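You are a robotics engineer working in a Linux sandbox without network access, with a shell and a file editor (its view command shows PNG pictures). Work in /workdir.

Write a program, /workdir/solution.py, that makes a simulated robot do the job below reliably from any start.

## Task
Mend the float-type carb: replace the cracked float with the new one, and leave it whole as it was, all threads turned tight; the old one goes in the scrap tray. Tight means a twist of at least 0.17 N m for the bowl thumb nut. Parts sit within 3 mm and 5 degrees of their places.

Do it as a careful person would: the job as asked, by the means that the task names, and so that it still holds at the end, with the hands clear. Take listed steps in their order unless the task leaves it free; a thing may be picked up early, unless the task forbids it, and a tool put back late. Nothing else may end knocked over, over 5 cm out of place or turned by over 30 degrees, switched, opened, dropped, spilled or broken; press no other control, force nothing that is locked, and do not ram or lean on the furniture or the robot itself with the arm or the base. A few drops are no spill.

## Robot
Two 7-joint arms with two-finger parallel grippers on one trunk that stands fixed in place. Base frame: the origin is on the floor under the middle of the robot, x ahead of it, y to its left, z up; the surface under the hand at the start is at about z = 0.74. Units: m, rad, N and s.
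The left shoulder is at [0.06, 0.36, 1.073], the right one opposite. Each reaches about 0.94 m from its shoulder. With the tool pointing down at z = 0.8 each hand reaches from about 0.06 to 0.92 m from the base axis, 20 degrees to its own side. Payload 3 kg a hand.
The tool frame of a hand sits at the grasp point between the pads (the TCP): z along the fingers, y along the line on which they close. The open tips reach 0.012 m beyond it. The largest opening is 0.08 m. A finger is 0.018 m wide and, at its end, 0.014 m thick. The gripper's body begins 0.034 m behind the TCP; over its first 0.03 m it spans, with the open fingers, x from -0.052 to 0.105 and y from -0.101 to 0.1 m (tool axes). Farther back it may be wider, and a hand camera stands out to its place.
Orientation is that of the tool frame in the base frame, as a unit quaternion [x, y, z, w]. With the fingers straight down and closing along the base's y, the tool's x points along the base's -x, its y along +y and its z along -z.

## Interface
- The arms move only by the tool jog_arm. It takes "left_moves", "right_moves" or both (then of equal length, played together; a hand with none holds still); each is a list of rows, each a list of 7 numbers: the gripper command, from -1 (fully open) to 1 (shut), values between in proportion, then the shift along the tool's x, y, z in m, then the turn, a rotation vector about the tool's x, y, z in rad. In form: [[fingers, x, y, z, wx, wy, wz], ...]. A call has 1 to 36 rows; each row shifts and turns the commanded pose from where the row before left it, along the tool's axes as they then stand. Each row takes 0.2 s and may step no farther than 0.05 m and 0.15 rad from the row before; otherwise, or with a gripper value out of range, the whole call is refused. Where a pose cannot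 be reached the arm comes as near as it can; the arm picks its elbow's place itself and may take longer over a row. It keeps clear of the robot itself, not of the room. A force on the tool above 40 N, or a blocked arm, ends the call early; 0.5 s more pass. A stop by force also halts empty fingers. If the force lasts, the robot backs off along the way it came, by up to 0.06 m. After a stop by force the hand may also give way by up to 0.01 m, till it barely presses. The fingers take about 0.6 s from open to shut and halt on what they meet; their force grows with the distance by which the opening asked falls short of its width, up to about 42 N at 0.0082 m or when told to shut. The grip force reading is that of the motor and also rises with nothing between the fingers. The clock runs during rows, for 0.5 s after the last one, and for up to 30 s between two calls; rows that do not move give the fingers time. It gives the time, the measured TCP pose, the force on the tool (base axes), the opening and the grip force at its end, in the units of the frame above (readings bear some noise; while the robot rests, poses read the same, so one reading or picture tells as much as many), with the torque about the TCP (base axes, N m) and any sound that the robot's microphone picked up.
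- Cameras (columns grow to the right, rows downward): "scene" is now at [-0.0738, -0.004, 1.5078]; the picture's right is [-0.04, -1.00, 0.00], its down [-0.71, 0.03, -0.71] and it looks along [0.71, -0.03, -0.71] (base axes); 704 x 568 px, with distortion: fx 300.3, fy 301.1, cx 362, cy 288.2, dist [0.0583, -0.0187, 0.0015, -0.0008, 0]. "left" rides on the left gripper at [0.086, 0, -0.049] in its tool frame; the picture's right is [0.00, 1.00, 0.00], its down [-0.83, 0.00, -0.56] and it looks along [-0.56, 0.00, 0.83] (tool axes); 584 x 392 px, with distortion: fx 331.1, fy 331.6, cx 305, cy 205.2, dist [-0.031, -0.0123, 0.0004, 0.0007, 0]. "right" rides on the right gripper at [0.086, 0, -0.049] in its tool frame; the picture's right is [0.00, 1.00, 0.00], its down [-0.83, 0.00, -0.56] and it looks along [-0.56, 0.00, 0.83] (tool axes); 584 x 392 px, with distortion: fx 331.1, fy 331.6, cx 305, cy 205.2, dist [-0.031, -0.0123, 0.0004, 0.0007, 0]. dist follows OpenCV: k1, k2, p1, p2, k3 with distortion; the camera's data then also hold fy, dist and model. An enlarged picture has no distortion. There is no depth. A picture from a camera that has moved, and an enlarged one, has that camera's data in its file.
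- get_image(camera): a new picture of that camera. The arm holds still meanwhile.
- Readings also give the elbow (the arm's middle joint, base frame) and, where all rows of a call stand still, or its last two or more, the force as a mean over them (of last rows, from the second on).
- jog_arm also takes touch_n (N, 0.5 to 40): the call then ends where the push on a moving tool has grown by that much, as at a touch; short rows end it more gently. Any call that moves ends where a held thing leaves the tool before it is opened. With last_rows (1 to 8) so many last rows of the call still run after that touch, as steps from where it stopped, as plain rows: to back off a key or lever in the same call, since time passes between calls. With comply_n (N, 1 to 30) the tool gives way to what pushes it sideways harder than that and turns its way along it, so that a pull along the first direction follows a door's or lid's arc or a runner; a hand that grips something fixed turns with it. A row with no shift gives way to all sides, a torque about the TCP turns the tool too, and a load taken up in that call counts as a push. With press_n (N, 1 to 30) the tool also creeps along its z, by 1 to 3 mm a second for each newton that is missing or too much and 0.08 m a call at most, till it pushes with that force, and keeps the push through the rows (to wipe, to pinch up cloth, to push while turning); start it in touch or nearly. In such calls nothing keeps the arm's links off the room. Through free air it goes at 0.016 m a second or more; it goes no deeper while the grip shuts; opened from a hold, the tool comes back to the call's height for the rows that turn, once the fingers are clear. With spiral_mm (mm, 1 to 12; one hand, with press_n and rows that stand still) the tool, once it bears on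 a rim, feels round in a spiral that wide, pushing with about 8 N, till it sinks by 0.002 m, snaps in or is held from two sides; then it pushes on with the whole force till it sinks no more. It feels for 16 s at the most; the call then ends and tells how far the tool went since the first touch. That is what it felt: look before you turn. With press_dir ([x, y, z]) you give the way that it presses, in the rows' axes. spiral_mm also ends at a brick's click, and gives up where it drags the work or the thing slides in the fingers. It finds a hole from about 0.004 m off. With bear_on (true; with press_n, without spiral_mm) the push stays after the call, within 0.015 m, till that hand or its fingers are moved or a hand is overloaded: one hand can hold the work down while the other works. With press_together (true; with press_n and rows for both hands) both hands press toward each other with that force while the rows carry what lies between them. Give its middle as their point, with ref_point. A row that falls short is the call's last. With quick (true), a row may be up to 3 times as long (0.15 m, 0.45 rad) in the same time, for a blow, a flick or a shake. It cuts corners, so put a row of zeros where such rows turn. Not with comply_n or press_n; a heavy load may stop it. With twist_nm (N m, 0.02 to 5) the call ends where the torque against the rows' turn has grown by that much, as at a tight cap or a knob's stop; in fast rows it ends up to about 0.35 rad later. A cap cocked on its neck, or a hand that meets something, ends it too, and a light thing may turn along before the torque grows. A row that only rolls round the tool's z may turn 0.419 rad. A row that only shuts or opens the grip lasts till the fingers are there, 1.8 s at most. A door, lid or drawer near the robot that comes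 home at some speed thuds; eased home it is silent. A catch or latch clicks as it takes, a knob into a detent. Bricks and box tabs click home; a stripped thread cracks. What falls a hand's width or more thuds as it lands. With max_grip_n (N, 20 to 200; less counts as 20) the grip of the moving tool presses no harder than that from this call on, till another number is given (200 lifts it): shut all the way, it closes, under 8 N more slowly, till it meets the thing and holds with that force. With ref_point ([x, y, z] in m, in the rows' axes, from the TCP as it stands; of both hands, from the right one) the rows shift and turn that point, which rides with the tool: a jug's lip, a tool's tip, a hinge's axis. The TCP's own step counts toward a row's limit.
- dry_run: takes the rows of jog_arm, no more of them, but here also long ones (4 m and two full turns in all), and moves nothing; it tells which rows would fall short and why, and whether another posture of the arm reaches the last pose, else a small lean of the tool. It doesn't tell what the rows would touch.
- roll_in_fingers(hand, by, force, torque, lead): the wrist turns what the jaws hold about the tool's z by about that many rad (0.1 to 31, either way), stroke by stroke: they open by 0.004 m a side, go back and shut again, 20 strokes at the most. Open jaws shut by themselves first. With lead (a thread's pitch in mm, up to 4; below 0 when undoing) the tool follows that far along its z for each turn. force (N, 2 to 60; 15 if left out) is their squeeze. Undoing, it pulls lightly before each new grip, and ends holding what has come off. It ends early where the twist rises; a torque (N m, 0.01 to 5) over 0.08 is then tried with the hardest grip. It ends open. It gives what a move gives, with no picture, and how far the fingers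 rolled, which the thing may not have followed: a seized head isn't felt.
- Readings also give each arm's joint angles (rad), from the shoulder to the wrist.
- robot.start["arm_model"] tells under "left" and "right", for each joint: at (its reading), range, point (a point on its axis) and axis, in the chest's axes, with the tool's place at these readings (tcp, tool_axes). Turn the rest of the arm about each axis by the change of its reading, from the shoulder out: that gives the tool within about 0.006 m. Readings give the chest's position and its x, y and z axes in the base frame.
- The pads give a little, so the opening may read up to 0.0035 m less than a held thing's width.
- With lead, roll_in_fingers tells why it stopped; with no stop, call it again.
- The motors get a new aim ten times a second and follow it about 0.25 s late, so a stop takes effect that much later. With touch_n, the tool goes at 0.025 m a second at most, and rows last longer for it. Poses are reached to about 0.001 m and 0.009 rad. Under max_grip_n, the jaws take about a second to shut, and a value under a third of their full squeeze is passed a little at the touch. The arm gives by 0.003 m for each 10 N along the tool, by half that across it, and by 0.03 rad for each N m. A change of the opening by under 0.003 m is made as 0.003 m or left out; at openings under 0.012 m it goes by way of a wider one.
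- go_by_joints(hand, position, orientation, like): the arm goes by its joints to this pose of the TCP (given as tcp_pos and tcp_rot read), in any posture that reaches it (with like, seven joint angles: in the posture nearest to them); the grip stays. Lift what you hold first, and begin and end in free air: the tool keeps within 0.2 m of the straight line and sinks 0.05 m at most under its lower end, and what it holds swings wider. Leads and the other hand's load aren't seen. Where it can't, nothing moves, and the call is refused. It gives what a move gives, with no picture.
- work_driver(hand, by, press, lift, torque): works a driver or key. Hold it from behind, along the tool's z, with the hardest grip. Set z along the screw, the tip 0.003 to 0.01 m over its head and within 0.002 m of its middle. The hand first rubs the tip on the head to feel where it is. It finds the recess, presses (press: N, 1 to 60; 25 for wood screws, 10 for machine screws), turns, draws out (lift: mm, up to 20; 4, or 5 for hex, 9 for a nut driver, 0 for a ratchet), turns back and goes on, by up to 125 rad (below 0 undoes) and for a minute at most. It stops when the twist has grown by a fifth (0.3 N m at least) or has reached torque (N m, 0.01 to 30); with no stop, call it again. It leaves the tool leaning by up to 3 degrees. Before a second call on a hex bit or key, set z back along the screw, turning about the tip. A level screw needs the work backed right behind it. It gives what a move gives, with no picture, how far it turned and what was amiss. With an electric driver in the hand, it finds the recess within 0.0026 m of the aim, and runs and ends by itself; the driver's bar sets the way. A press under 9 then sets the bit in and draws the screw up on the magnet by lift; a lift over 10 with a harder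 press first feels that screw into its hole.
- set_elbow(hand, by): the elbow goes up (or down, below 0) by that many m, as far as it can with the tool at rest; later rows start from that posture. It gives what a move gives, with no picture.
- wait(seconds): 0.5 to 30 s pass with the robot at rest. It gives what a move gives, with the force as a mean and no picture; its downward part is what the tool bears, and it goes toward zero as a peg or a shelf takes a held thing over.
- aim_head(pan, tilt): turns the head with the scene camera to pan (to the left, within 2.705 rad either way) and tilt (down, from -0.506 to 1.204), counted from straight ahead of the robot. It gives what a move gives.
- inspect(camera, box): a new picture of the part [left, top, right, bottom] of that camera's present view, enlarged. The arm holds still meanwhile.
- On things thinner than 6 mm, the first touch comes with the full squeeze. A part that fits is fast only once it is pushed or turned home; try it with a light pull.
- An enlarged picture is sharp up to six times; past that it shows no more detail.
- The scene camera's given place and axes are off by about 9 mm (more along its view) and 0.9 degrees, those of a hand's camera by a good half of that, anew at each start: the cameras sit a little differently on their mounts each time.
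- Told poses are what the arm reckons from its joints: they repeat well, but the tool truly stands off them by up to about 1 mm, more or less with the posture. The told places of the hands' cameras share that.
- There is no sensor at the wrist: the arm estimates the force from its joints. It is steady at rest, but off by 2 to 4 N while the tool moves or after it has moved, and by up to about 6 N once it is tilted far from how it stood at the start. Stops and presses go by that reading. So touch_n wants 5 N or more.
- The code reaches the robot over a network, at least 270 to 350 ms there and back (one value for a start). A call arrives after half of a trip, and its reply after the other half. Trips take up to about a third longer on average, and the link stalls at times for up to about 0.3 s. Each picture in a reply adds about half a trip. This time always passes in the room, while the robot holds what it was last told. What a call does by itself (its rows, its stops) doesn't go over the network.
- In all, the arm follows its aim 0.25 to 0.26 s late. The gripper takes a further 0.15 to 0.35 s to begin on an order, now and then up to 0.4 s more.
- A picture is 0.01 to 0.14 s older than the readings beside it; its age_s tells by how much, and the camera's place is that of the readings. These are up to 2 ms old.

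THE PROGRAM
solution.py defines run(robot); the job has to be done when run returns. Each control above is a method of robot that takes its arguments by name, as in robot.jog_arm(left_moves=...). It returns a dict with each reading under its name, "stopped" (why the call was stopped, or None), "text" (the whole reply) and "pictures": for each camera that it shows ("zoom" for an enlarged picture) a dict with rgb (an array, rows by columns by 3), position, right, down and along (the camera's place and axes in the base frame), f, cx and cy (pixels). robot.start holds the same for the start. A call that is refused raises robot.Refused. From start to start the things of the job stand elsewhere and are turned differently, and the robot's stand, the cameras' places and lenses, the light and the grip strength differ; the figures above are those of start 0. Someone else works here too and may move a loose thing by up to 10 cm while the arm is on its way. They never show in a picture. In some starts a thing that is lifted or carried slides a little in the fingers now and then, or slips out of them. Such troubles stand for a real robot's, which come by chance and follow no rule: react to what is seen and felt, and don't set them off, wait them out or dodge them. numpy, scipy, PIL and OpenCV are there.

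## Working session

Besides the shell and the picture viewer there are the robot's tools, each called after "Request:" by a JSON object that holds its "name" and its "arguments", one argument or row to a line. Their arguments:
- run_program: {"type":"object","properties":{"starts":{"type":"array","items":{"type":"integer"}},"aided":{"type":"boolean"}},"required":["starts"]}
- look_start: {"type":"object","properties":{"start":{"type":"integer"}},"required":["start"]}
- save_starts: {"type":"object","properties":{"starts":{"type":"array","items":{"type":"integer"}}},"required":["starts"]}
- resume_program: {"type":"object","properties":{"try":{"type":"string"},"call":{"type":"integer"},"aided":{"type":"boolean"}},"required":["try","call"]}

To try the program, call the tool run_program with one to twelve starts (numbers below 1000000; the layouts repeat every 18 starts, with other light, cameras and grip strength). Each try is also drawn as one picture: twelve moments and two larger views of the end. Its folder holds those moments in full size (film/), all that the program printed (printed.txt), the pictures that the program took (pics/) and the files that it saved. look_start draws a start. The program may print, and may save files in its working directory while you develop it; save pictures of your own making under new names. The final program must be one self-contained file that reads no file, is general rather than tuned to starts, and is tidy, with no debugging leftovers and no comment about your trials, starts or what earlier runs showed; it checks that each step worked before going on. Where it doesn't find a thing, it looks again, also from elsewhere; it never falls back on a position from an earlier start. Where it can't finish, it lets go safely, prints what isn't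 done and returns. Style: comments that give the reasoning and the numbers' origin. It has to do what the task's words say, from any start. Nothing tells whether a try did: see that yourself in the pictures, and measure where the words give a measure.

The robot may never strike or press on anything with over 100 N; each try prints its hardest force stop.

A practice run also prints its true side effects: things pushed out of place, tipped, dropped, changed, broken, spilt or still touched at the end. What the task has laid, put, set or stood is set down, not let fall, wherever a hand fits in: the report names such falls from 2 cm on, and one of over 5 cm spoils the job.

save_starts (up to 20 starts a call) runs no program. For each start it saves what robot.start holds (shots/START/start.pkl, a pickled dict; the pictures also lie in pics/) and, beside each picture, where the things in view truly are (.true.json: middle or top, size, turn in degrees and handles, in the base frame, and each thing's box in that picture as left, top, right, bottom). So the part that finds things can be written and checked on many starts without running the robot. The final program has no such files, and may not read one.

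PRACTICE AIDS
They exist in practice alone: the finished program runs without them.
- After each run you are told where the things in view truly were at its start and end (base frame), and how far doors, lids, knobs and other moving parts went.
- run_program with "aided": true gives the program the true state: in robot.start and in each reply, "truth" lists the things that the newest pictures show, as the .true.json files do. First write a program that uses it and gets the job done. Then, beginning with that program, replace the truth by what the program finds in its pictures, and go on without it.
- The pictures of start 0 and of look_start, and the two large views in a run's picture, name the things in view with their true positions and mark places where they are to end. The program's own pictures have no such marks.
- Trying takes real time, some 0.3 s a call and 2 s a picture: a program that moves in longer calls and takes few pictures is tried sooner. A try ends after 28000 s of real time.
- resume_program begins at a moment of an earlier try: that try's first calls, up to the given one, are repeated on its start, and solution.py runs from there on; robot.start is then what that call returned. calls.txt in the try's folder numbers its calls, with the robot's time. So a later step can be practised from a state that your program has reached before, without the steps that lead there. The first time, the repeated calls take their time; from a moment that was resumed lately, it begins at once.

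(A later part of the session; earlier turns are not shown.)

```bash
cd /workdir; sed -n 420,830p dev/main.py
```

```text
    face = placed(pose, circle(0.7 * part.radius) + waist + 0.8 * axis[2] * (part.band[1] * UP - waist))
    shown = view.inside(view.project(face))
    colour = (part.colour(*view.colours(face[None]))[0] * shown).sum() / max(shown.sum(), 1)
    foot = placed(pose, np.zeros(3))
    return Sighting(foot, placed(pose, UP) - foot, edges, hole.mean() if len(hole) > 30 else edges, colour)


def best_of(sightings, least=0.55, hole_weight=0.0):
    """The best sighting with enough of its outline on edges, or None; wood grain alone fits under half of one.

    The colour has to fit too. Glare bleaches a face, so the clearer the outline is, the less colour is asked for.
    """
    return max((s for s in sightings if s.edges > least and s.colour > np.interp(s.edges, [0.6, 0.72], [0.4, 0.1])),
               key=lambda s: s.edges + hole_weight * (s.hole - s.edges), default=None)


def guesses(view, part, around, radius, allowed):
    """The likeliest places for the foot of an upright part within a radius of a place, by its rings."""
    cells = grid(around, radius + part.radius, MM)
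    score = np.mean([ring_match(view, cells, around[2] + height, r, MM) for r, height in part.rings], 0)
    score *= (apart(cells, around) <= radius) & allowed(cells)
    return [at(xy, around[2]) for value, xy in peaks(score, cells, 8, 0.005) if value > 0.25]


def patches(view, part, around, radius, allowed):
    """The likeliest places for a part in any pose: patches of its colour that end not far beyond its size."""
    step = part.radius / 8
    cells = grid(around, radius, step)
    points = at(cells, around[2] + part.waist)
    colour = part.colour(*view.colours(points)) * view.inside(view.project(points))
    score = (ring_mean(colour, 0, 0.8 * part.radius, step) * allowed(cells)
             * (1 - ring_mean(colour, 1.4 * part.radius, 1.9 * part.radius, step)) ** 2)
    return [at(xy, around[2]) for value, xy in peaks(score, cells, 4, 2 * part.radius) if value > 0.3]


def locate(view, part, poses, radius, spread):
    """The part in one of these poses (foot and axis), shifted sideways by up to a radius; or None."""
    field = edge_field(view.image, max(0.7, 0.6 * MM * view.scale(poses[0][0])))
    field = np.dstack([field.real, field.imag]).astype(np.float32)
    shifts = at(grid((0, 0), radius, MM), 0).reshape(-1, 3)
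    # Sliding each outline over the picture is cheap; only the ten best matches are fitted.
    found = []
    for pos, axis in poses:
        frame, middle = frame_of(axis), pos + part.waist * axis
        points, tangents = part.outline(frame.inv().apply(view.eye - pos))
        pixels, normals = view.normals(pos + frame.apply(points), frame.apply(tangents))
        doubled = (normals @ [1j, 1]) ** 2
        samples = view.sample(pixels + (view.project(middle + shifts) - view.project(middle))[:, None], field)
        score = (samples[..., 0] @ doubled.real + samples[..., 1] @ doubled.imag) / len(pixels)
        found += [(value, pos + shift, axis) for value, shift in peaks(score, shifts, 3, 0.003)]
    sightings = [fit(view, part, pos, spread, axis) for _, pos, axis in sorted(found, key=lambda f: -f[0])[:10]]
    if spread is not LOOSE:
        return best_of(sightings, 0.45)
    # Upside down a part has nearly the same silhouette; where its bore lies tells the two apart.
    sightings += [fit(view, part, s.pos + part.height * s.axis, spread, -s.axis) for s in sightings]
    return best_of((fit(view, part, s.pos, spread, s.axis) for s in sightings), 0.45, hole_weight=0.4)


def resting_poses(part, place):
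    """The poses in which a part may lie with its lowest point at a place."""
    return [(place + part.depth(axis) * UP - part.waist * axis, axis)
            for axis in AXES if axis[2] > -0.1 or not part.reversible]


def crossing(eyes, points):
    """Where the lines of sight to two points meet, and by how much they miss each other."""
    rays = np.subtract(points, eyes)
    lengths = np.linalg.lstsq(rays.T * [1, -1], eyes[1] - eyes[0], rcond=None)[0]
    a, b = eyes + rays * lengths[:, None]
    return (a + b) / 2, np.linalg.norm(a - b)


def notch_direction(view, part, pos):
    """The direction of a float's notch: a slot 9.6 mm wide that runs from the rim in to a radius of 13.3 mm."""
    corners = [(0.019, 0.0048), (0.0133, 0.0048), (0.0133, -0.0048), (0.019, -0.0048)]
    points, tangents = polyline(at(corners, part.band[1]), MM)
    image = cv2.GaussianBlur(view.image, (0, 0), max(0.8, 0.3 * MM * view.scale(pos)))

    def match(angle):
        turn = about_z(angle)
        pixels, normals = view.normals(pos + turn.apply(points), turn.apply(tangents))
        ahead, behind = view.sample(np.stack([pixels + normals, pixels - normals]), image)
        return (np.sqrt(np.linalg.norm(ahead - behind, axis=1)) * view.inside(pixels)).mean()

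    return max(np.radians(np.arange(0, 360, 0.5)), key=match)


def plate_direction(view, carb):
    """The direction of the carb's front, the end toward the robot: the turn at which the plate's borders fit."""
    corners, offsets = rectangle(*PLATE), np.arange(-6, 6.1, 0.5)[:, None, None] * MM

    def match(angle):
        # Each border may lie 6 mm off, so only its direction counts. Steps in light are capped against highlights.
        score = 0.0
        for border in zip(corners, corners[1:]):
            points, tangents = (about_z(angle).apply(a) for a in polyline(border, 2 * MM))
            light = view.colours(carb + points + offsets * np.cross(tangents, UP))[0]
            score += np.clip(light[2:] - light[:-2], 0, 0.6).mean(1).max()
        return score

    return max(np.radians(np.arange(90, 270, 0.5)), key=match)


def find_carbs(view, around, half):
    """Places that look like the carb, best first: a brass bowl 0.08 up, over a black plate, amid bare wood."""
    step = 0.002
    cells = grid(around, half + 0.1, step)
    light, red, yellow = view.colours(at(cells, around[2]))
    seen = view.inside(view.project(at(cells, around[2])))
    plate = ramp(light, -0.4, -0.7) * ramp(red, 0.25, 0.1) * seen
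    wood = ramp(abs(red), 0.15, 0.08) * ramp(abs(yellow), 0.25, 0.15) * ramp(light, -0.7, -0.4) * seen
    bowl = is_brass(*view.colours(at(cells, around[2] + 0.08)))
    # The rings follow the radii of the bowl (0.027) and of the plate (0.042 to its edge, 0.076 to its corner).
    score = (ring_mean(plate, 0.03, 0.055, step) * ring_mean(wood, 0.08, 0.1, step)
             * ring_mean(bowl, 0, 0.025, step) * (apart(cells, around) < half))
    return [at(xy, around[2]) for value, xy in peaks(score, cells, 3, 0.08) if value > 0.03]


def find_tray(view, around, half):
    """Middle and turn of the red square tray that is nearest to a place, or None."""
    cells = grid(around, half, 0.002)
    rim = at(cells, around[2] + TRAY_RIM)
    seen = view.inside(view.project(rim))
    red = ((is_red(*view.colours(rim)) > 0.5) & seen).astype(np.uint8)
    red = cv2.morphologyEx(red, cv2.MORPH_OPEN, np.ones((2, 2)))
    found = []
    for contour in cv2.findContours(red, cv2.RETR_EXTERNAL, cv2.CHAIN_APPROX_NONE)[0]:
        corners = cells[contour[:, 0, 1], contour[:, 0, 0]].astype(np.float32)
        middle, sides, degrees = cv2.minAreaRect(corners)
        # From aside, the outer wall makes the patch longer than the rim by up to one and a half times its height.
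        if 0.085 < min(sides) and max(sides) < 0.14 and cv2.contourArea(corners) > 0.6 * TRAY_SIDE ** 2:
            found.append((at(middle, around[2]), np.radians(degrees)))
    return min(found, key=lambda tray: apart(tray[0], around), default=None)


def bare_room(view, cells, z, step):
    """For each cell: how far bare bench reaches round it, that is wood's colour with no sharp edge in it."""
    points = at(cells, z)
    light, red, yellow = (cv2.GaussianBlur(c, (0, 0), 1.0) for c in view.colours(points))
    bare = ((np.hypot(*np.gradient(light)) < 0.05) & (abs(red) < 0.15) & (abs(yellow) < 0.25) & (light > -0.8)
            & view.inside(view.project(points)))
    return cv2.distanceTransform(np.pad(bare, 1).astype(np.uint8), cv2.DIST_L2, 5)[1:-1, 1:-1] * step


def stereo(a, b, table):
    """Points that stand above the bench, from two pictures taken side by side."""
    # Both are redrawn with their rows along the baseline, with 128 more columns on the left for the matcher's search.
    base = np.linalg.norm(b.eye - a.eye)
    right = (b.eye - a.eye) / base
    down = np.cross(a.axes[:, 2], right)
    down /= np.linalg.norm(down)
    focal = a.focal[0]
    u, v = np.meshgrid(np.arange(-430, 300) / focal, np.arange(-205, 190) / focal)
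    rays = u[..., None] * right + v[..., None] * down + np.cross(right, down)
    pixels = a.project(a.eye + rays)
    pair = a.sample(pixels).astype(np.uint8), b.sample(b.project(b.eye + rays)).astype(np.uint8)
    # Shifts of 16 to 128 pixels are 0.8 to 0.1 m at a baseline of 0.04. P1 and P2 are OpenCV's advice for 7 by 7.
    matcher = cv2.StereoSGBM_create(16, 112, 7, P1=1200, P2=4800, disp12MaxDiff=1, uniquenessRatio=10,
                                    speckleWindowSize=120, speckleRange=2, mode=cv2.STEREO_SGBM_MODE_HH)
    shift = matcher.compute(*pair) / 16
    points = a.eye + rays * (focal * base / np.maximum(shift, 1))[..., None]

    def detail(image):
        return cv2.blur(abs(cv2.GaussianBlur(image, (0, 0), 1.2) - cv2.GaussianBlur(image, (0, 0), 5)).mean(2), (7, 7))

    # A point is kept only if it explains the second picture clearly better than flat bench or the robot's own
    # fingers would. The commonest height is the bench's, which takes out the error of the baseline.
    own = a.sample(pixels)
    on_bench = a.eye + rays * ((table - a.eye[2]) / rays[..., 2:])
    matched, as_bench = (detail(own - b.sample(b.project(places))) for places in (points, on_bench))
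    as_finger = detail(own - b.sample(pixels))
    valid = (shift > 16) & a.inside(pixels) & b.inside(b.project(points))
    counts, levels = np.histogram(points[valid, 2] - table, np.arange(-0.02, 0.021, 0.002))
    points = points[valid & (matched < 0.6 * detail(own)) & (np.minimum(as_bench, as_finger) > 1.5 * matched + 0.8)]
    points[:, 2] -= levels[counts.argmax()] + 0.001
    # One pixel of shift is 8 mm in depth, so lower things cannot be told from the bench. Lone points are mismatches.
    points = points[(points[:, 2] > table + 0.012) & (points[:, 2] < table + 0.2)]
    boxes, counts = np.unique(np.round(points / 0.006), axis=0, return_counts=True)
    points = boxes[counts >= 6] * 0.006
    return points[KDTree(points).query_ball_point(points, 0.013, return_length=True) >= 4]


def solve_mount(sights, top):
    """From one point seen in several poses: the camera's true mount, the point's place, and the worst misfit.

    The point's height is taken as given. Misfits count in expected errors: the mount's follow the description,
    and a fit is good to 0.15 mm across the view and to 3 % along it.
    """
    def misfit(x):
        errors = [x[:3] / 0.008, x[3:6] / 0.01]
        for view, seen in sights:
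            view.remount(x[:6])
            due = view.local(at(x[6:], top[2]))
            errors += [(due[:2] - seen[:2] * due[2] / seen[2]) / (0.15 * MM), [(due[2] - seen[2]) / (0.03 * due[2])]]
        return np.concatenate(errors)

    result = least_squares(misfit, np.r_[np.zeros(6), top[:2]], x_scale=MM, loss='soft_l1')
    return result.x[:6], at(result.x[6:], top[2]), abs(result.fun[6:]).max()


# ---------------------------------------------------------------- moving

def clearance(points, pos, rot, opening):
    """The least distance from the points to the hand, on its way in along the fingers; below 0 they are inside it."""
    x, y, z = rot.inv().apply(points[apart(points, pos) < 0.25] - pos).T
    jaw = opening / 2
    # Boxes in the tool's axes that are open to the back: x from, x to, half width in y, front face in z.
    boxes = ((-0.009, 0.009, jaw + 0.015, TIP),  # fingertips, and the gap that they close over
             (-0.012, 0.012, jaw + 0.027, -0.004),  # the fingers' roots
             (-0.028, 0.028, 0.102, -0.034),  # the gripper's body
             (-0.052, 0, 0.016, -0.043),  # the stub at its back
             (0.072, 0.108, 0.014, -0.048),  # camera
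             (0, 0.108, 0.014, -0.066),  # the camera's bracket
             (-0.05, 0.05, 0.05, -0.11))  # wrist
    least = 1.0
    for x0, x1, half_y, front in boxes:
        gap = np.stack([np.maximum(x0 - x, x - x1), abs(y) - half_y, z - front])
        distance = np.linalg.norm(np.maximum(gap, 0), axis=0) + np.minimum(gap.max(0), 0)
        least = distance.min(initial=least)
    return least


def finger_depth(tilt):
    """How far the lowest corner of a finger, which is 0.018 wide, lies under the TCP."""
    return TIP * np.cos(tilt) + 0.009 * abs(np.sin(tilt))


def grasp_point(part, yaw, tilt):
    """Where the TCP goes to take a part. A tipped one is taken with its middle 5 mm behind the fingertips."""
    if part.upright:
        return part.pos + (part.grip - TIP + finger_depth(tilt)) * UP
    pos = part.middle - (TIP - 0.005) * orientation(yaw, tilt).apply(UP)
    return at(pos, max(pos[2], part.base[2] + finger_depth(tilt) + MM))


def best_release(part, axis):
    """For a part held with that axis: the quarter turns off upright at which it can be set down, and the tilt.

    The hand tilts through only 1.4 rad, so a part that lies upside down is righted by way of its side. The last
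    0.25 rad the part tips by itself when it is let go.
    """
    upright = np.arctan2(axis[0], -axis[2])
    for quarters in (0, 1, -1, 2):
        for flip in (0, np.pi)[:1 + part.reversible]:
            wanted = wrap(upright + flip + quarters * np.pi / 2)
            if TILTS[0] - 0.25 < wanted < TILTS[1] + 0.25:
                return abs(quarters), round(np.clip(wanted, *TILTS), 3)


class Hand:
    """One arm with its gripper and camera."""

    def __init__(self, robot, name):
        self.robot, self.name = robot, name
        self.side = 1 if name == 'left' else -1
        self.reading = start = robot.start
        self.shoulder = np.add(start['chest position'], start['arm_model'][name]['point'][0])
        # The last joint turns through 5.7 rad; 4.8 of that are free wherever the arm points at the bench.
        self.yaws = sorted((1.0 * self.side, -3.8 * self.side))
        self.aim = (self.yaw, 0.0)  # the yaw and tilt last asked for
        self.fingers, self.load = -1.0, None
        self.mount, self.calibrated, self.wood = np.zeros(6), False, None
        self.asides = cycle((0.0, 0.45, -0.45))  # each new try at calibrating looks from other sides, out of the glare
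        # The camera's data at the start, from which its place follows at any pose of the tool.
        self.lens = dict(start['pictures'][name])
        self.lens['position'] = self.lens['position'] - self.pos
        self.lens_rot = self.rot

    @property
    def pos(self):
        return np.array(self.reading[self.name + '_tcp_pos'])

    @property
    def rot(self):
        return Rot.from_quat(self.reading[self.name + '_tcp_rot'])

    @property
    def yaw(self):
        x, y, _ = self.rot.apply([0, 1, 0])
        return self.unwrapped(np.arctan2(-x, y))

    @property
    def width(self):
        return self.reading[self.name + '_gripper_width']

    @property
    def joints(self):
        return self.reading[self.name + '_joint angles']

    def unwrapped(self, yaw):
        """The same direction, counted from the middle of the wrist's turn."""
        return np.mean(self.yaws) + wrap(yaw - np.mean(self.yaws))

    def within_turn(self, yaw):
        """The same direction as a yaw that the wrist can take near the middle of the bench, or None."""
        yaw = self.unwrapped(yaw)
        return yaw if self.yaws[0] - 0.3 <= yaw <= self.yaws[1] + 0.3 else None

    def reaches(self, pos, rot=DOWN):
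        """By the arm's model: the wrist's centre is 0.207 behind the TCP and 0.088 aside, 0.72 from the shoulder."""
        axis = rot.apply(UP)
        wrist = pos - 0.207 * axis - self.shoulder
        along = wrist @ axis
        return np.hypot(along, np.linalg.norm(wrist - along * axis) - 0.088) < 0.712

    def nearest(self, pos):
        """The point, drawn in toward the shoulder till it is in reach."""
        pos = np.array(pos)
        while not self.reaches(pos) and apart(pos, self.shoulder) > 0.5:
            pos[:2] += 0.005 * (self.shoulder - pos)[:2] / apart(pos, self.shoulder)
        return pos

    def holds(self, part):
        """The parts differ in width by over 4 mm, and the reading of a held one varies by under 1 mm."""
        return abs(self.width - part.width) < 0.002

    def call(self, tool, **arguments):
        """Every move goes through here, so that a part that slips is noticed at once."""
        self.reading = getattr(self.robot, tool)(**arguments)
        if self.load and not self.holds(self.load):
            self.load = None
            raise Dropped
        return self.reading

    def moves(self, rows):
        return {self.name + '_moves': [[self.fingers, *map(float, row)] for row in rows]}

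    def play(self, rows, **options):
        """Plays rows of shift and turn, 36 to a call; False if they were stopped."""
        return not any(self.call('jog_arm', **self.moves(rows[first:first + 36]), **options)['stopped']
                       for first in range(0, len(rows), 36))

    def route(self, pos, yaw, tilt, pace=0.04, turn=0.145):
        """The rows that lead straight to a pose, each within the limits of 0.05 m and 0.15 rad."""
        swing = yaw - self.yaw
        upright = about_z(-self.yaw) * self.rot
        lean = (upright.inv() * orientation(0.0, tilt)).as_rotvec()
        way = pos - self.pos
        # Poses are reached to 1 mm and 0.009 rad; to chase less than that would only jiggle the held part.
        way[abs(way) < 0.5 * MM] = 0
        lean[abs(lean) < 0.007] = 0
        swing *= abs(swing) > 0.007
        count = int(max(np.linalg.norm(way) / pace, (abs(swing) + np.linalg.norm(lean)) / turn)) + 1
        share = np.linspace(0, 1, count + 1)
        rots = about_z(self.yaw + share * swing) * upright * Rot.from_rotvec(np.outer(share, lean))
        back = rots[:-1].inv()
        return np.c_[back.apply(way / count), (back * rots[1:]).as_rotvec()]

    def can_go(self, pos, yaw, tilt):
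        return 'fall short' not in self.robot.dry_run(**self.moves(self.route(pos, yaw, tilt, 0.08, 0.3)))['text']

    def go(self, pos, yaw=None, tilt=0.0, pace=0.04, **options):
        """Goes straight to a pose; with no yaw it keeps the last aim. False if it was stopped."""
        if yaw is not None:
            self.aim = (yaw, tilt)
        return self.play(self.route(pos, *self.aim, pace), **options)

    def feel_to(self, pos):
        """Goes there unless something is in the way. One stop may be noise in the force, but two are a thing."""
        for _ in range(2):
            if self.go(pos, touch_n=TOUCH) or np.linalg.norm(self.pos - pos) < MM:
                return True
        return False

    def touch_down(self, depth, force=6):
        """Sinks till it touches. At 6 mm a second, the arm's lag of 0.25 s adds only 5 N to the push."""
        return not self.go(self.pos - depth * UP, pace=1.2 * MM, touch_n=force)

    def settle(self, pos):
        """Gets to within 0.3 mm of a point. The arm ignores steps under 1 mm, so it goes by way of a point 3 mm off."""
        back = self.rot.inv()
        for _ in range(6):
            error = pos - self.pos
            off = abs(error) > 0.3 * MM
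            if not off.any():
                break
            self.play(np.c_[back.apply([3 * MM * off, (0.7 * error - 3 * MM) * off]), np.zeros((2, 3))])

    def rise(self, z):
        if self.pos[2] < z - 0.003:
            self.go(at(self.pos, z))

    def unwind(self):
        """Takes up the same pose in a posture like the one that the arm began with."""
        self.call('go_by_joints', hand=self.name, position=self.pos.tolist(), orientation=self.rot.as_quat().tolist(),
                  like=self.robot.start[self.name + '_joint angles'])

    def set_opening(self, opening):
        """The fingers take up this opening, of 0.08 at most, during the next move."""
        self.fingers = float(np.clip(1 - opening / 0.04, -1, 1))

    def jaws(self, opening, **options):
        """Opens or shuts the fingers, with the arm at rest."""
        self.load = None
        self.set_opening(opening)
        self.play(np.zeros((2, 6)), **options)

    def roll(self, angle, pitch=0.0, pace=0.4, **options):
        """Turns clockwise about the fingers' axis, following a thread of that pitch. False if it was stopped."""
        count = int(np.ceil(abs(angle) / pace - 1e-6)) or 1
        done = self.play([[0, 0, pitch * angle / count / (2 * np.pi), 0, 0, angle / count]] * count, **options)
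        self.aim = (self.yaw, 0.0)
        return done

    def look(self, point=None, half=None):
        """The camera's whole picture, or an enlarged one that reaches that far round a point."""
        if point is None:
            picture = self.robot.get_image(camera=self.name)['pictures'][self.name]
        else:
            turn = self.rot * self.lens_rot.inv()
            lens = {**self.lens, **{key: turn.apply(self.lens[key]) for key in ('position', 'right', 'down', 'along')}}
```

```bash
cd /workdir; sed -n 830,1250p dev/main.py
```

```text
            lens = {**self.lens, **{key: turn.apply(self.lens[key]) for key in ('position', 'right', 'down', 'along')}}
            lens['position'] = lens['position'] + self.pos
            whole = View(lens, self.rot, self.mount)
            size = np.array(whole.image.shape[1::-1])
            # Of the picture's 392 rows, 100 to 260 are taken: an enlargement of 4 to 1.5 times.
            reach = np.clip(half * whole.scale(point), 50, 130) * np.array([size[0] / size[1], 1])
            middle = np.clip(whole.project(point), reach, size - reach)
            box = [int(v) for v in (*(middle - reach), *(middle + reach))]
            picture = self.robot.inspect(camera=self.name, box=box)['pictures']['zoom']
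        return View(picture, self.rot, self.mount, self.wood)


# ---------------------------------------------------------------- the job

@dataclass
class Hold:
    """How a part sits in the fingers: its middle and axis in the tool's frame, and its heading from the tool's yaw."""
    middle: np.ndarray
    axis: np.ndarray
    heading: float


# The poses for calibrating: half turns of yaw, and where the part's top lies in the tool's frame. Turning round the
# part shows the camera's sideways error; looking from far, near and aside tells its shift from its turn.
CALIBRATION = ((0, 0, 0, 0.1), (0.5, 0, 0, 0.1), (1, 0, 0, 0.13), (1, 0.05, 0.05, 0.035), (1, 0.05, -0.05, 0.035),
               (1, 0, 0, 0.024), (0.5, 0, 0, 0.024), (0, 0, 0, 0.024))


class Job:
    """What is known of the bench, and the work on it. One hand moves at a time, while the other rests aside."""

    def __init__(self, robot):
        self.robot = robot
        self.hands = [Hand(robot, 'right'), Hand(robot, 'left')]
        self.parts = self.nut, self.washer, self.bowl, self.old, self.new = make_parts()
        self.table = 0.74  # the description's figure, till the true height has been felt
        self.hand = None  # the hand in use
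        self.worker = None  # the hand that works at the carb; the other one only hands over what this one cannot reach
        self.carb = self.facing = None  # the bench under the stud, and the direction of the carb's front
        self.tray = None  # middle and turn
        self.hold = None
        self.surveys = []  # places, each with the points that stand up round it
        self.tried = []  # the tries at the present part: its place, the hand, the yaw and the tilt
        self.missed = []  # the places at which a close look did not show it
        self.tight = False

    # ------------------------------------------------ getting about

    def travel(self, pos, yaw=0.0, tilt=0.0):
        """Goes up, across and down to a pose."""
        hand, level = self.hand, self.table + TRAVEL
        # Tilted moves wind the shoulder round; it is unwound before it gets near its limit of 2.86.
        if abs(hand.joints[0]) > 2.2:
            self.rest(hand)
            hand.unwind()
        hand.rise(level)
        if pos[2] < level - 0.003 and apart(hand.pos, pos) > 0.003:
            hand.go(at(pos, level), yaw, tilt)
        if not hand.go(pos, yaw, tilt):
            raise Stuck('the arm was blocked on its way')

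    def rest(self, hand):
        """Takes a hand up and to its own side, out of the other's way and of the head's view."""
        hand.rise(self.table + TRAVEL + 0.1)
        hand.go(np.array([0.42, 0.46 * hand.side, self.table + 0.34]), 0.0)

    def use(self, hand):
        if hand is not self.hand:
            if self.hand:
                self.rest(self.hand)
            self.hand = hand
        return hand

    def over(self, place):
        """The nearest point to a place at travelling height that keeps off the taller things behind the carb."""
        offset = np.clip((place - self.carb)[:2], [-0.35, -0.36], [0.04, 0.36])
        return self.hand.nearest(at(self.carb[:2] + offset, self.table + TRAVEL))

    def look_from(self, pos, yaw=0.0):
        hand = self.hand
        self.travel(hand.nearest(pos), hand.within_turn(yaw))
        view = hand.look()
        if hand.wood is None:
            view.learn_wood(at(pos, self.table))
            hand.wood = view.wood
        return view

    # ------------------------------------------------ where things are

    def seat(self, part):
        return self.carb + part.seat * UP

    def on_carb(self, part):
        """Whether the part is round the stud; the widest bore, a float's, is 7 mm in radius."""
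        return part.pos is not None and apart(part.pos, self.carb) < 0.008

    def seated(self, part):
        return self.on_carb(part) and abs(part.pos[2] - self.seat(part)[2]) < 0.003  # the task's tolerance

    def from_tray(self, pos):
        """The distance from the tray's middle, measured square to its walls."""
        middle, turn = self.tray
        return abs(about_z(-turn).apply(pos - middle)[:2]).max()

    def in_tray(self, pos):
        return self.from_tray(pos) < TRAY_SIDE / 2 - 0.008

    def floor(self, pos):
        """The height of what a part stands on there: the bench, the carb's plate or the tray's floor."""
        x, y, _ = about_z(-self.facing).apply(pos - self.carb)
        on_plate = PLATE[0] < x < PLATE[1] and abs(y) < PLATE[2]
        return self.table + (PLATE[3] if on_plate else TRAY_FLOOR if self.in_tray(pos) else 0)

    def on_bench(self, part):
        """Whether the part is down on the bench, or on something lower than any of the other parts but the washer."""
        return part.base[2] < self.table + 0.012 and not self.in_tray(part.middle)

    def ledges(self, part):
        """Where a part may come to rest above the floor: on the bowl, the float, the bare carb, or a loose part."""
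        heights = (self.bowl.seat + 0.036, self.new.seat + self.new.height, self.bowl.seat + 0.002)
        loose = [other for other in self.parts if other.pos is not None and not self.on_carb(other)]
        return [self.carb + height * UP for height in heights] + [other.top for other in loose if other is not part]

    # ------------------------------------------------ learning the place

    def learn_place(self):
        """Finds all that the job needs before anything is taken apart, and surveys where the parts will be laid."""
        self.measure_carb()
        self.find_tray()
        self.find(self.new)
        self.obstacles(self.carb + [-0.14, 0, 0], None)

    def find_carb(self):
        """Finds the carb with the head, picks the worker and calibrates its camera on the thumb nut."""
        for hand in self.hands:
            self.rest(hand)
        front = np.array([0.62, 0.0, self.table])  # the middle of what the hands reach; tilt 0.85 looks at it
        for pan in (0.0, 0.4, -0.4):
            self.robot.aim_head(pan=pan, tilt=0.85)
            view = View(self.robot.inspect(camera='scene', box=[182, 150, 542, 440])['pictures']['zoom'])
            view.learn_wood(front)
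            tray = find_tray(view, front, 0.45)
            for guess in find_carbs(view, front, 0.35):
                # A hand works at the stud to 0.785 from its shoulder. If both do, the one nearer the tray is taken.
                self.use(min(self.hands, key=lambda hand: max(apart(hand.shoulder, guess), 0.785)
                             + 0.001 * apart(hand.shoulder, tray[0] if tray else guess)))
                for near in find_carbs(self.look_from(guess + [-0.06, 0, 0.26]), guess, 0.08)[:1]:
                    self.nut.pos = near + self.nut.seat * UP
                    sights = self.calibrate(self.nut)
                    if sights:
                        self.worker, self.tray = self.hand, tray
                        return sights
        raise Stuck('the carb was not found')

    def calibrate(self, part):
        """Finds the hand camera's true mount by looking at a part from all round; returns the sights, or None.

        As told, the camera is off by some 5 mm, while the bores have under 1 mm of play on the stud.
        """
        hand, sights = self.hand, []
        length = part.height * part.axis
        top = part.pos + length
        hand.set_opening(0.08)
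        aside = next(hand.asides)
        for done, (half_turns, *offset) in enumerate(CALIBRATION):
            yaw = hand.side * (aside - np.pi * half_turns)
            pos = top - orientation(yaw).apply(offset)
            pos[2] = max(pos[2], self.table + 0.135)  # the fingertips stay 9 mm over the closed carb
            hand.go(hand.nearest(pos), yaw)
            # Till three sights have fixed it, the part may be off by several times the camera's error.
            view = hand.look(top, 0.045 if len(sights) < 3 else part.radius + 0.015)
            poses = [(top - length + z * MM * UP, part.axis) for z in range(-18, 19, 6)]
            sighting = locate(view, part, poses, 0.035, UPRIGHT)
            if sighting:
                sights.append((view, view.local(sighting.pos + length)))
                hand.mount, top, worst = solve_mount(sights, top)
            elif done - len(sights) >= 2:
                break
        # Two sights may be lost to glare. One that is off by five expected errors was of something else.
        hand.calibrated = len(sights) >= len(CALIBRATION) - 2 and worst < 5
        if not hand.calibrated:
            hand.mount = np.zeros(6)
            return None
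        part.pos = top - length
        return sights

    def measure_carb(self):
        """The pictures leave the height open by some mm, so the shut fingers feel for the top of the thumb nut."""
        sights, hand, nut = self.find_carb(), self.hand, self.nut
        hand.jaws(0)
        hand.go(nut.top + (TIP + 0.007) * UP)
        if not hand.touch_down(0.025):
            raise Stuck('the thumb nut was not felt where it was seen')
        hand.mount, top, _ = solve_mount(sights, at(nut.pos, hand.pos[2] - TIP))
        self.table = top[2] - nut.height - nut.seat
        self.carb = at(top, self.table)
        hand.set_opening(0.08)
        self.facing = plate_direction(self.look_from(self.carb + [-0.02, 0, 0.24]), self.carb)
        for part in (nut, self.washer, self.bowl, self.old):
            part.pos, part.heading = self.seat(part), self.key_direction

    @property
    def key_direction(self):
        """The key stands at the carb's rear."""
        return self.facing + np.pi

    # ------------------------------------------------ looking for things

    def viewpoints(self, last):
        """Places and yaws to look from: near the last known place, then over the bench, also behind the carb.

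        From 0.26 up the camera sees a patch about 0.5 wide, so these views overlap.
        """
        if last is not None:
            yield self.over(last), 0.0
            yield self.over(last) + [-0.12, 0, 0.1], 0.0
        for x, y, yaw in ((-0.1, 0, 0), (-0.06, 0.16, 0), (-0.06, -0.16, 0), (-0.03, 0, np.pi),
                          (-0.28, 0.15, 0), (-0.28, -0.15, 0), (-0.15, 0.36, 0), (-0.15, -0.36, 0)):
            yield self.carb + [x, y, 0.26], yaw

    def find_tray(self):
        """Finds the tray, and measures it again from straight above if it was first seen from aside."""
        for pos, yaw in self.viewpoints(self.tray[0] if self.tray else None):
            for _ in range(2):
                tray = find_tray(self.look_from(pos + [-0.02, 0, 0.02], yaw), at(pos, self.table), 0.3)
                if tray is None:
                    break
                self.tray = tray
                pos, yaw = self.over(tray[0]), 0.0
                if apart(self.hand.pos, pos) < 0.05:
                    return
        raise Stuck('the scrap tray was not found')

    def find(self, part):
        """Looks for a part where it was last, and then everywhere, and notes its pose."""
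        if not self.hand.calibrated:
            self.use(self.worker)
        on_stud = (self.spot_on_stud(part, aside) for aside in (0.0, 0.8, 1.6))
        on_floor = (self.spot(part, pos, yaw) for pos, yaw in self.viewpoints(part.pos))
        on_top = (self.spot_on_top(part, ledge) for ledge in self.ledges(part))
        near_stud = part.pos is not None and apart(part.pos, self.carb) < 0.03
        if not any(chain(on_stud, on_top, on_floor) if near_stud else
                   chain(islice(on_floor, 3), on_top, on_floor, on_stud)):
            raise Stuck(f'the {part.name} was not found')

    def spot_on_stud(self, part, aside):
        """Whether the part is on the stud, at any height. Seen from the rear, the tube does not hide the notch."""
        hand = self.use(self.worker)
        self.travel(self.carb + TRAVEL * UP, hand.within_turn(self.facing + aside * hand.side))
        view = hand.look(self.seat(part) + part.height * UP, part.radius + 0.02)
        heights = np.arange(part.seat, max(part.guided, part.seat + 0.02) + 0.003, 0.002)
        # With only the height to choose, a chance fit is unlikely, and less of the outline is enough.
        sighting = best_of((fit(view, part, self.carb + z * UP, ON_STUD) for z in heights), 0.4)
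        if sighting:
            part.pos, part.axis = sighting.pos, UP
            if part is self.new:
                part.heading = notch_direction(view, part, sighting.pos)
        return sighting is not None

    def spot(self, part, pos, yaw):
        """Whether the part is to be seen on the floor from a viewpoint."""
        view = self.look_from(pos, yaw)

        def unhidden(cells):
            """Leaves out the carb, and what the line of sight meets behind its bowl, 0.085 up."""
            share = (0.085 - part.height) / (view.eye[2] - self.table - part.height)
            return (apart(cells + share * (view.eye[:2] - cells), self.carb) > 0.02) & (apart(cells, self.carb) > 0.02)

        def on_floor(guess):
            """Moves a guess along its line of sight, from the bench up to the plate or the tray's floor."""
            ray = view.eye - guess - part.height * UP
            return guess + ray * (self.floor(guess + ray * 0.005 / ray[2]) - self.table) / ray[2]

        middle = at(view.eye + view.axes[:, 2] * (self.table - view.eye[2]) / view.axes[2, 2], self.table)
        standing = best_of(fit(view, part, on_floor(guess), STANDING)
                           for guess in guesses(view, part, middle, 0.27, unhidden))
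        # A part that still stands where it was left needs no closer look.
        as_left = part.pos is not None and part.upright and not part.disturbed
        if standing and as_left and apart(standing.pos, part.pos) < 0.006:
            part.pos = standing.pos
            return True
        places = [standing.pos] if standing else []
        places += [on_floor(place) for place in patches(view, part, middle, 0.27, unhidden)]
        return self.identify(part, places, max(part.radius, 0.012))

    def spot_on_top(self, part, ledge):
        self.use(self.worker)
        self.travel(self.over(ledge) + [-0.02, 0, 0.04])
        return self.identify(part, [ledge], 0.03)

    def identify(self, part, places, radius):
        """Whether the part lies near one of these places, in any pose.

        Two looks from 0.07 apart have to agree: their lines of sight to 2 mm, and their axes to 16 degrees. That
        gives the height too, and rules out a look-alike, such as a printed picture of the part.
        """
        hand, yaw, firsts = self.hand, self.hand.aim[0], []
        for place in places:
            view = hand.look(place + part.waist * UP, part.radius + radius)
            sighting = locate(view, part, resting_poses(part, place), radius, LOOSE)
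            if sighting:
                firsts.append((sighting, place, view.eye))
                if sighting.edges > 0.6:
                    break
        for first, place, eye in sorted(firsts, key=lambda found: -found[0].edges)[:2]:
            seen = first.pos + part.waist * first.axis
            for aside in np.copysign(0.07, (seen - eye)[1]) * np.array([1, -1]):
                self.travel(self.over(seen + [0, aside, 0]), yaw)
                view = hand.look(seen, part.radius + 0.015)
                second = locate(view, part, resting_poses(part, at(seen, place[2])), 0.012, LOOSE)
                if second is None or (first.edges + second.edges) / 2 < 0.56 or np.linalg.norm(view.eye - eye) < 0.04:
                    continue
                middle, miss = crossing([eye, view.eye], [seen, second.pos + part.waist * second.axis])
                agreement = first.axis @ second.axis
                agreed = miss < 0.002 and (abs(agreement) if part.reversible else agreement) > np.cos(np.radians(16))
                if agreed and self.note_pose(part, middle, first.axis + np.sign(agreement) * second.axis):
                    return True
        return False

    def note_pose(self, part, middle, axis):
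        """Notes a pose if a part can lie so: borne by something, and not inside the tray's wall.

        Two looks give the axis to about 0.08 rad and the height to 4 mm; less than that is taken as error.
        """
        axis = axis / np.copysign(np.linalg.norm(axis), axis[2] if part.reversible else 1)
        axis = UP if axis[2] > np.cos(0.08) else axis
        lowest = middle[2] - part.depth(axis)
        gap = lowest - self.floor(middle)
        borne = gap < 0.01 or any(apart(middle, ledge) < 0.04 for ledge in self.ledges(part))
        if lowest < self.table - 0.004 or not borne or abs(self.from_tray(middle) - TRAY_SIDE / 2) < 0.007:
            return False
        part.axis, part.disturbed = axis, False
        part.pos = middle - part.waist * axis - (gap if abs(gap) < 0.004 else 0) * UP
        return True

    def look_closely(self, part):
        view = self.hand.look(part.pos + part.height * part.axis, part.radius + 0.015)
        return view, locate(view, part, [(part.pos, part.axis)], 0.012, STANDING)

    def measure(self, part):
        """Notes the part's exact place and turn; False if it is gone."""
        view, sighting = self.look_closely(part)
        if sighting:
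            part.pos = sighting.pos
            if part is self.new:
                part.heading = notch_direction(view, part, part.pos)
        return sighting is not None

    # ------------------------------------------------ what is in the way

    def known_shapes(self, without):
        """Points on the carb, the tray and the parts, 4 mm apart."""
        lines = [rectangle(-0.034, 0.034, 0.029, z) for z in (0.02, 0.04, 0.056)]  # body, with flanges and levers
        lines += [[(x, -0.045, 0.045), (x, 0.036, 0.045)] for x in (-0.004, 0.004)]  # fuel inlet and side screw
        lines += [[(0, 0, 0.06), (0, 0, STUD_TIP)], [(-0.02, 0, 0.06), (-0.02, 0, KEY_TOP)]]  # stud and key
        lines += [[(x, -PLATE[2], PLATE[3]), (x, PLATE[2], PLATE[3])] for x in np.linspace(*PLATE[:2], 12)]
        carb = [polyline(line, 0.004)[0] for line in lines] + [circle(0.029) + 0.06 * UP]  # the bowl's seat
        carb += [circle(0.005, 8) + [x, y, 0.012] for x, y in product((-0.031, 0.031), (-0.049, 0.049))]  # bolts
        half = TRAY_SIDE / 2
        walls = [polyline(rectangle(-half, half, half, z), 0.004)[0] for z in (TRAY_RIM / 2, TRAY_RIM)]
        shapes = [self.carb + about_z(self.facing).apply(np.concatenate(carb)),
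                  self.tray[0] + about_z(self.tray[1]).apply(np.concatenate(walls))]
        shapes += [part.pos + frame_of(part.axis).apply(circle(part.radius) + z * UP) for part in self.parts
                   if part is not without and part.pos is not None for z in np.linspace(0, part.height, 3)]
        return np.concatenate(shapes)

    def survey(self, around):
        """Points on the things near a place that are no part of the job, from two pictures 0.04 apart."""
        side = self.hand.side
        pos = self.hand.nearest(at(around, self.table + 0.24) + [-0.04, -0.02 * side, 0])
        first, second = [self.look_from(pos + [0, 0.04 * side * i, 0]) for i in (0, 1)][::side]
        cloud = stereo(first, second, self.table)
        # The job's own things are cut out, as their shapes are known better and the parts will move. So is all on the
        # line of sight to a part, because a mirror image in it seems to lie at another depth.
        parts = [part for part in self.parts if part.pos is not None]
        for middle, radius in [(p.pos, p.radius + 0.012) for p in parts] + [(self.carb, 0.06), (self.tray[0], 0.08)]:
            cloud = cloud[apart(cloud, middle) > radius]
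        for part in parts:
            share = (first.eye[2] - part.middle[2]) / (first.eye[2] - cloud[:, 2:])
            cloud = cloud[apart(first.eye + share * (cloud - first.eye), part.middle) > part.radius]
        self.surveys.append((around, cloud))
        return cloud

    def obstacles(self, around, without):
        """Points on all that rises above a place and stands near it. A survey serves for 0.1 round its middle."""
        cloud = next((cloud for place, cloud in self.surveys if apart(place, around) < 0.1), None)
        points = np.concatenate([self.survey(around) if cloud is None else cloud, self.known_shapes(without)])
        return points[points[:, 2] > around[2] + 0.002]

    # ------------------------------------------------ taking parts

    def mounting_yaw(self, heading):
        """The worker's yaw that turns a part, held at that heading from the tool's yaw, toward the key; or None."""
        return self.worker.within_turn(self.key_direction - heading)

    def fit_to_mount(self, hand, part, yaw, tilt):
        """Whether a grasp can take the part straight to its seat. A finger must not sit on the float's notch."""
        heading = part.heading - yaw
        return hand is self.worker and part.upright and tilt == 0 and (
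            part is not self.new or abs(np.sin(heading)) < 0.75 and self.mounting_yaw(heading) is not None)

    def reaches_tray(self, hand):
        return hand.reaches(self.tray[0] + (TRAY_FLOOR + self.old.grip) * UP)

    def tries_at(self, part):
        """The hands, yaws and tilts that have failed to take the part from where it still lies."""
        return [pose for place, *pose in self.tried if apart(place, part.pos) < 0.005]

    def repeats(self, part, hand, yaw, tilt):
        return sum(h is hand and t == tilt and abs(wrap(y - yaw)) < 0.3 for h, y, t in self.tries_at(part))

    def choose_grasp(self, part, to_carb):
        """The best hand, yaw and tilt to take a part with, or None if it is hemmed in.

        Costs rank what matters: room for the hand (5) before one more turning over (3), a pose that has failed (2), a
        second grasp on the way (0.5), and a change of hands (0.2).
        """
        points, options = self.obstacles(part.base, part), []
        # A tipped part is taken across its axis, so the yaws are lined up with that.
        yaws = np.radians(np.arange(-230, 221, 10) + np.degrees(np.arctan2(part.axis[1], part.axis[0])) % 10)
        for hand, tilt, yaw in product(self.hands, (0.0, 0.35, -0.35, 0.7, *TILTS), yaws):
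```

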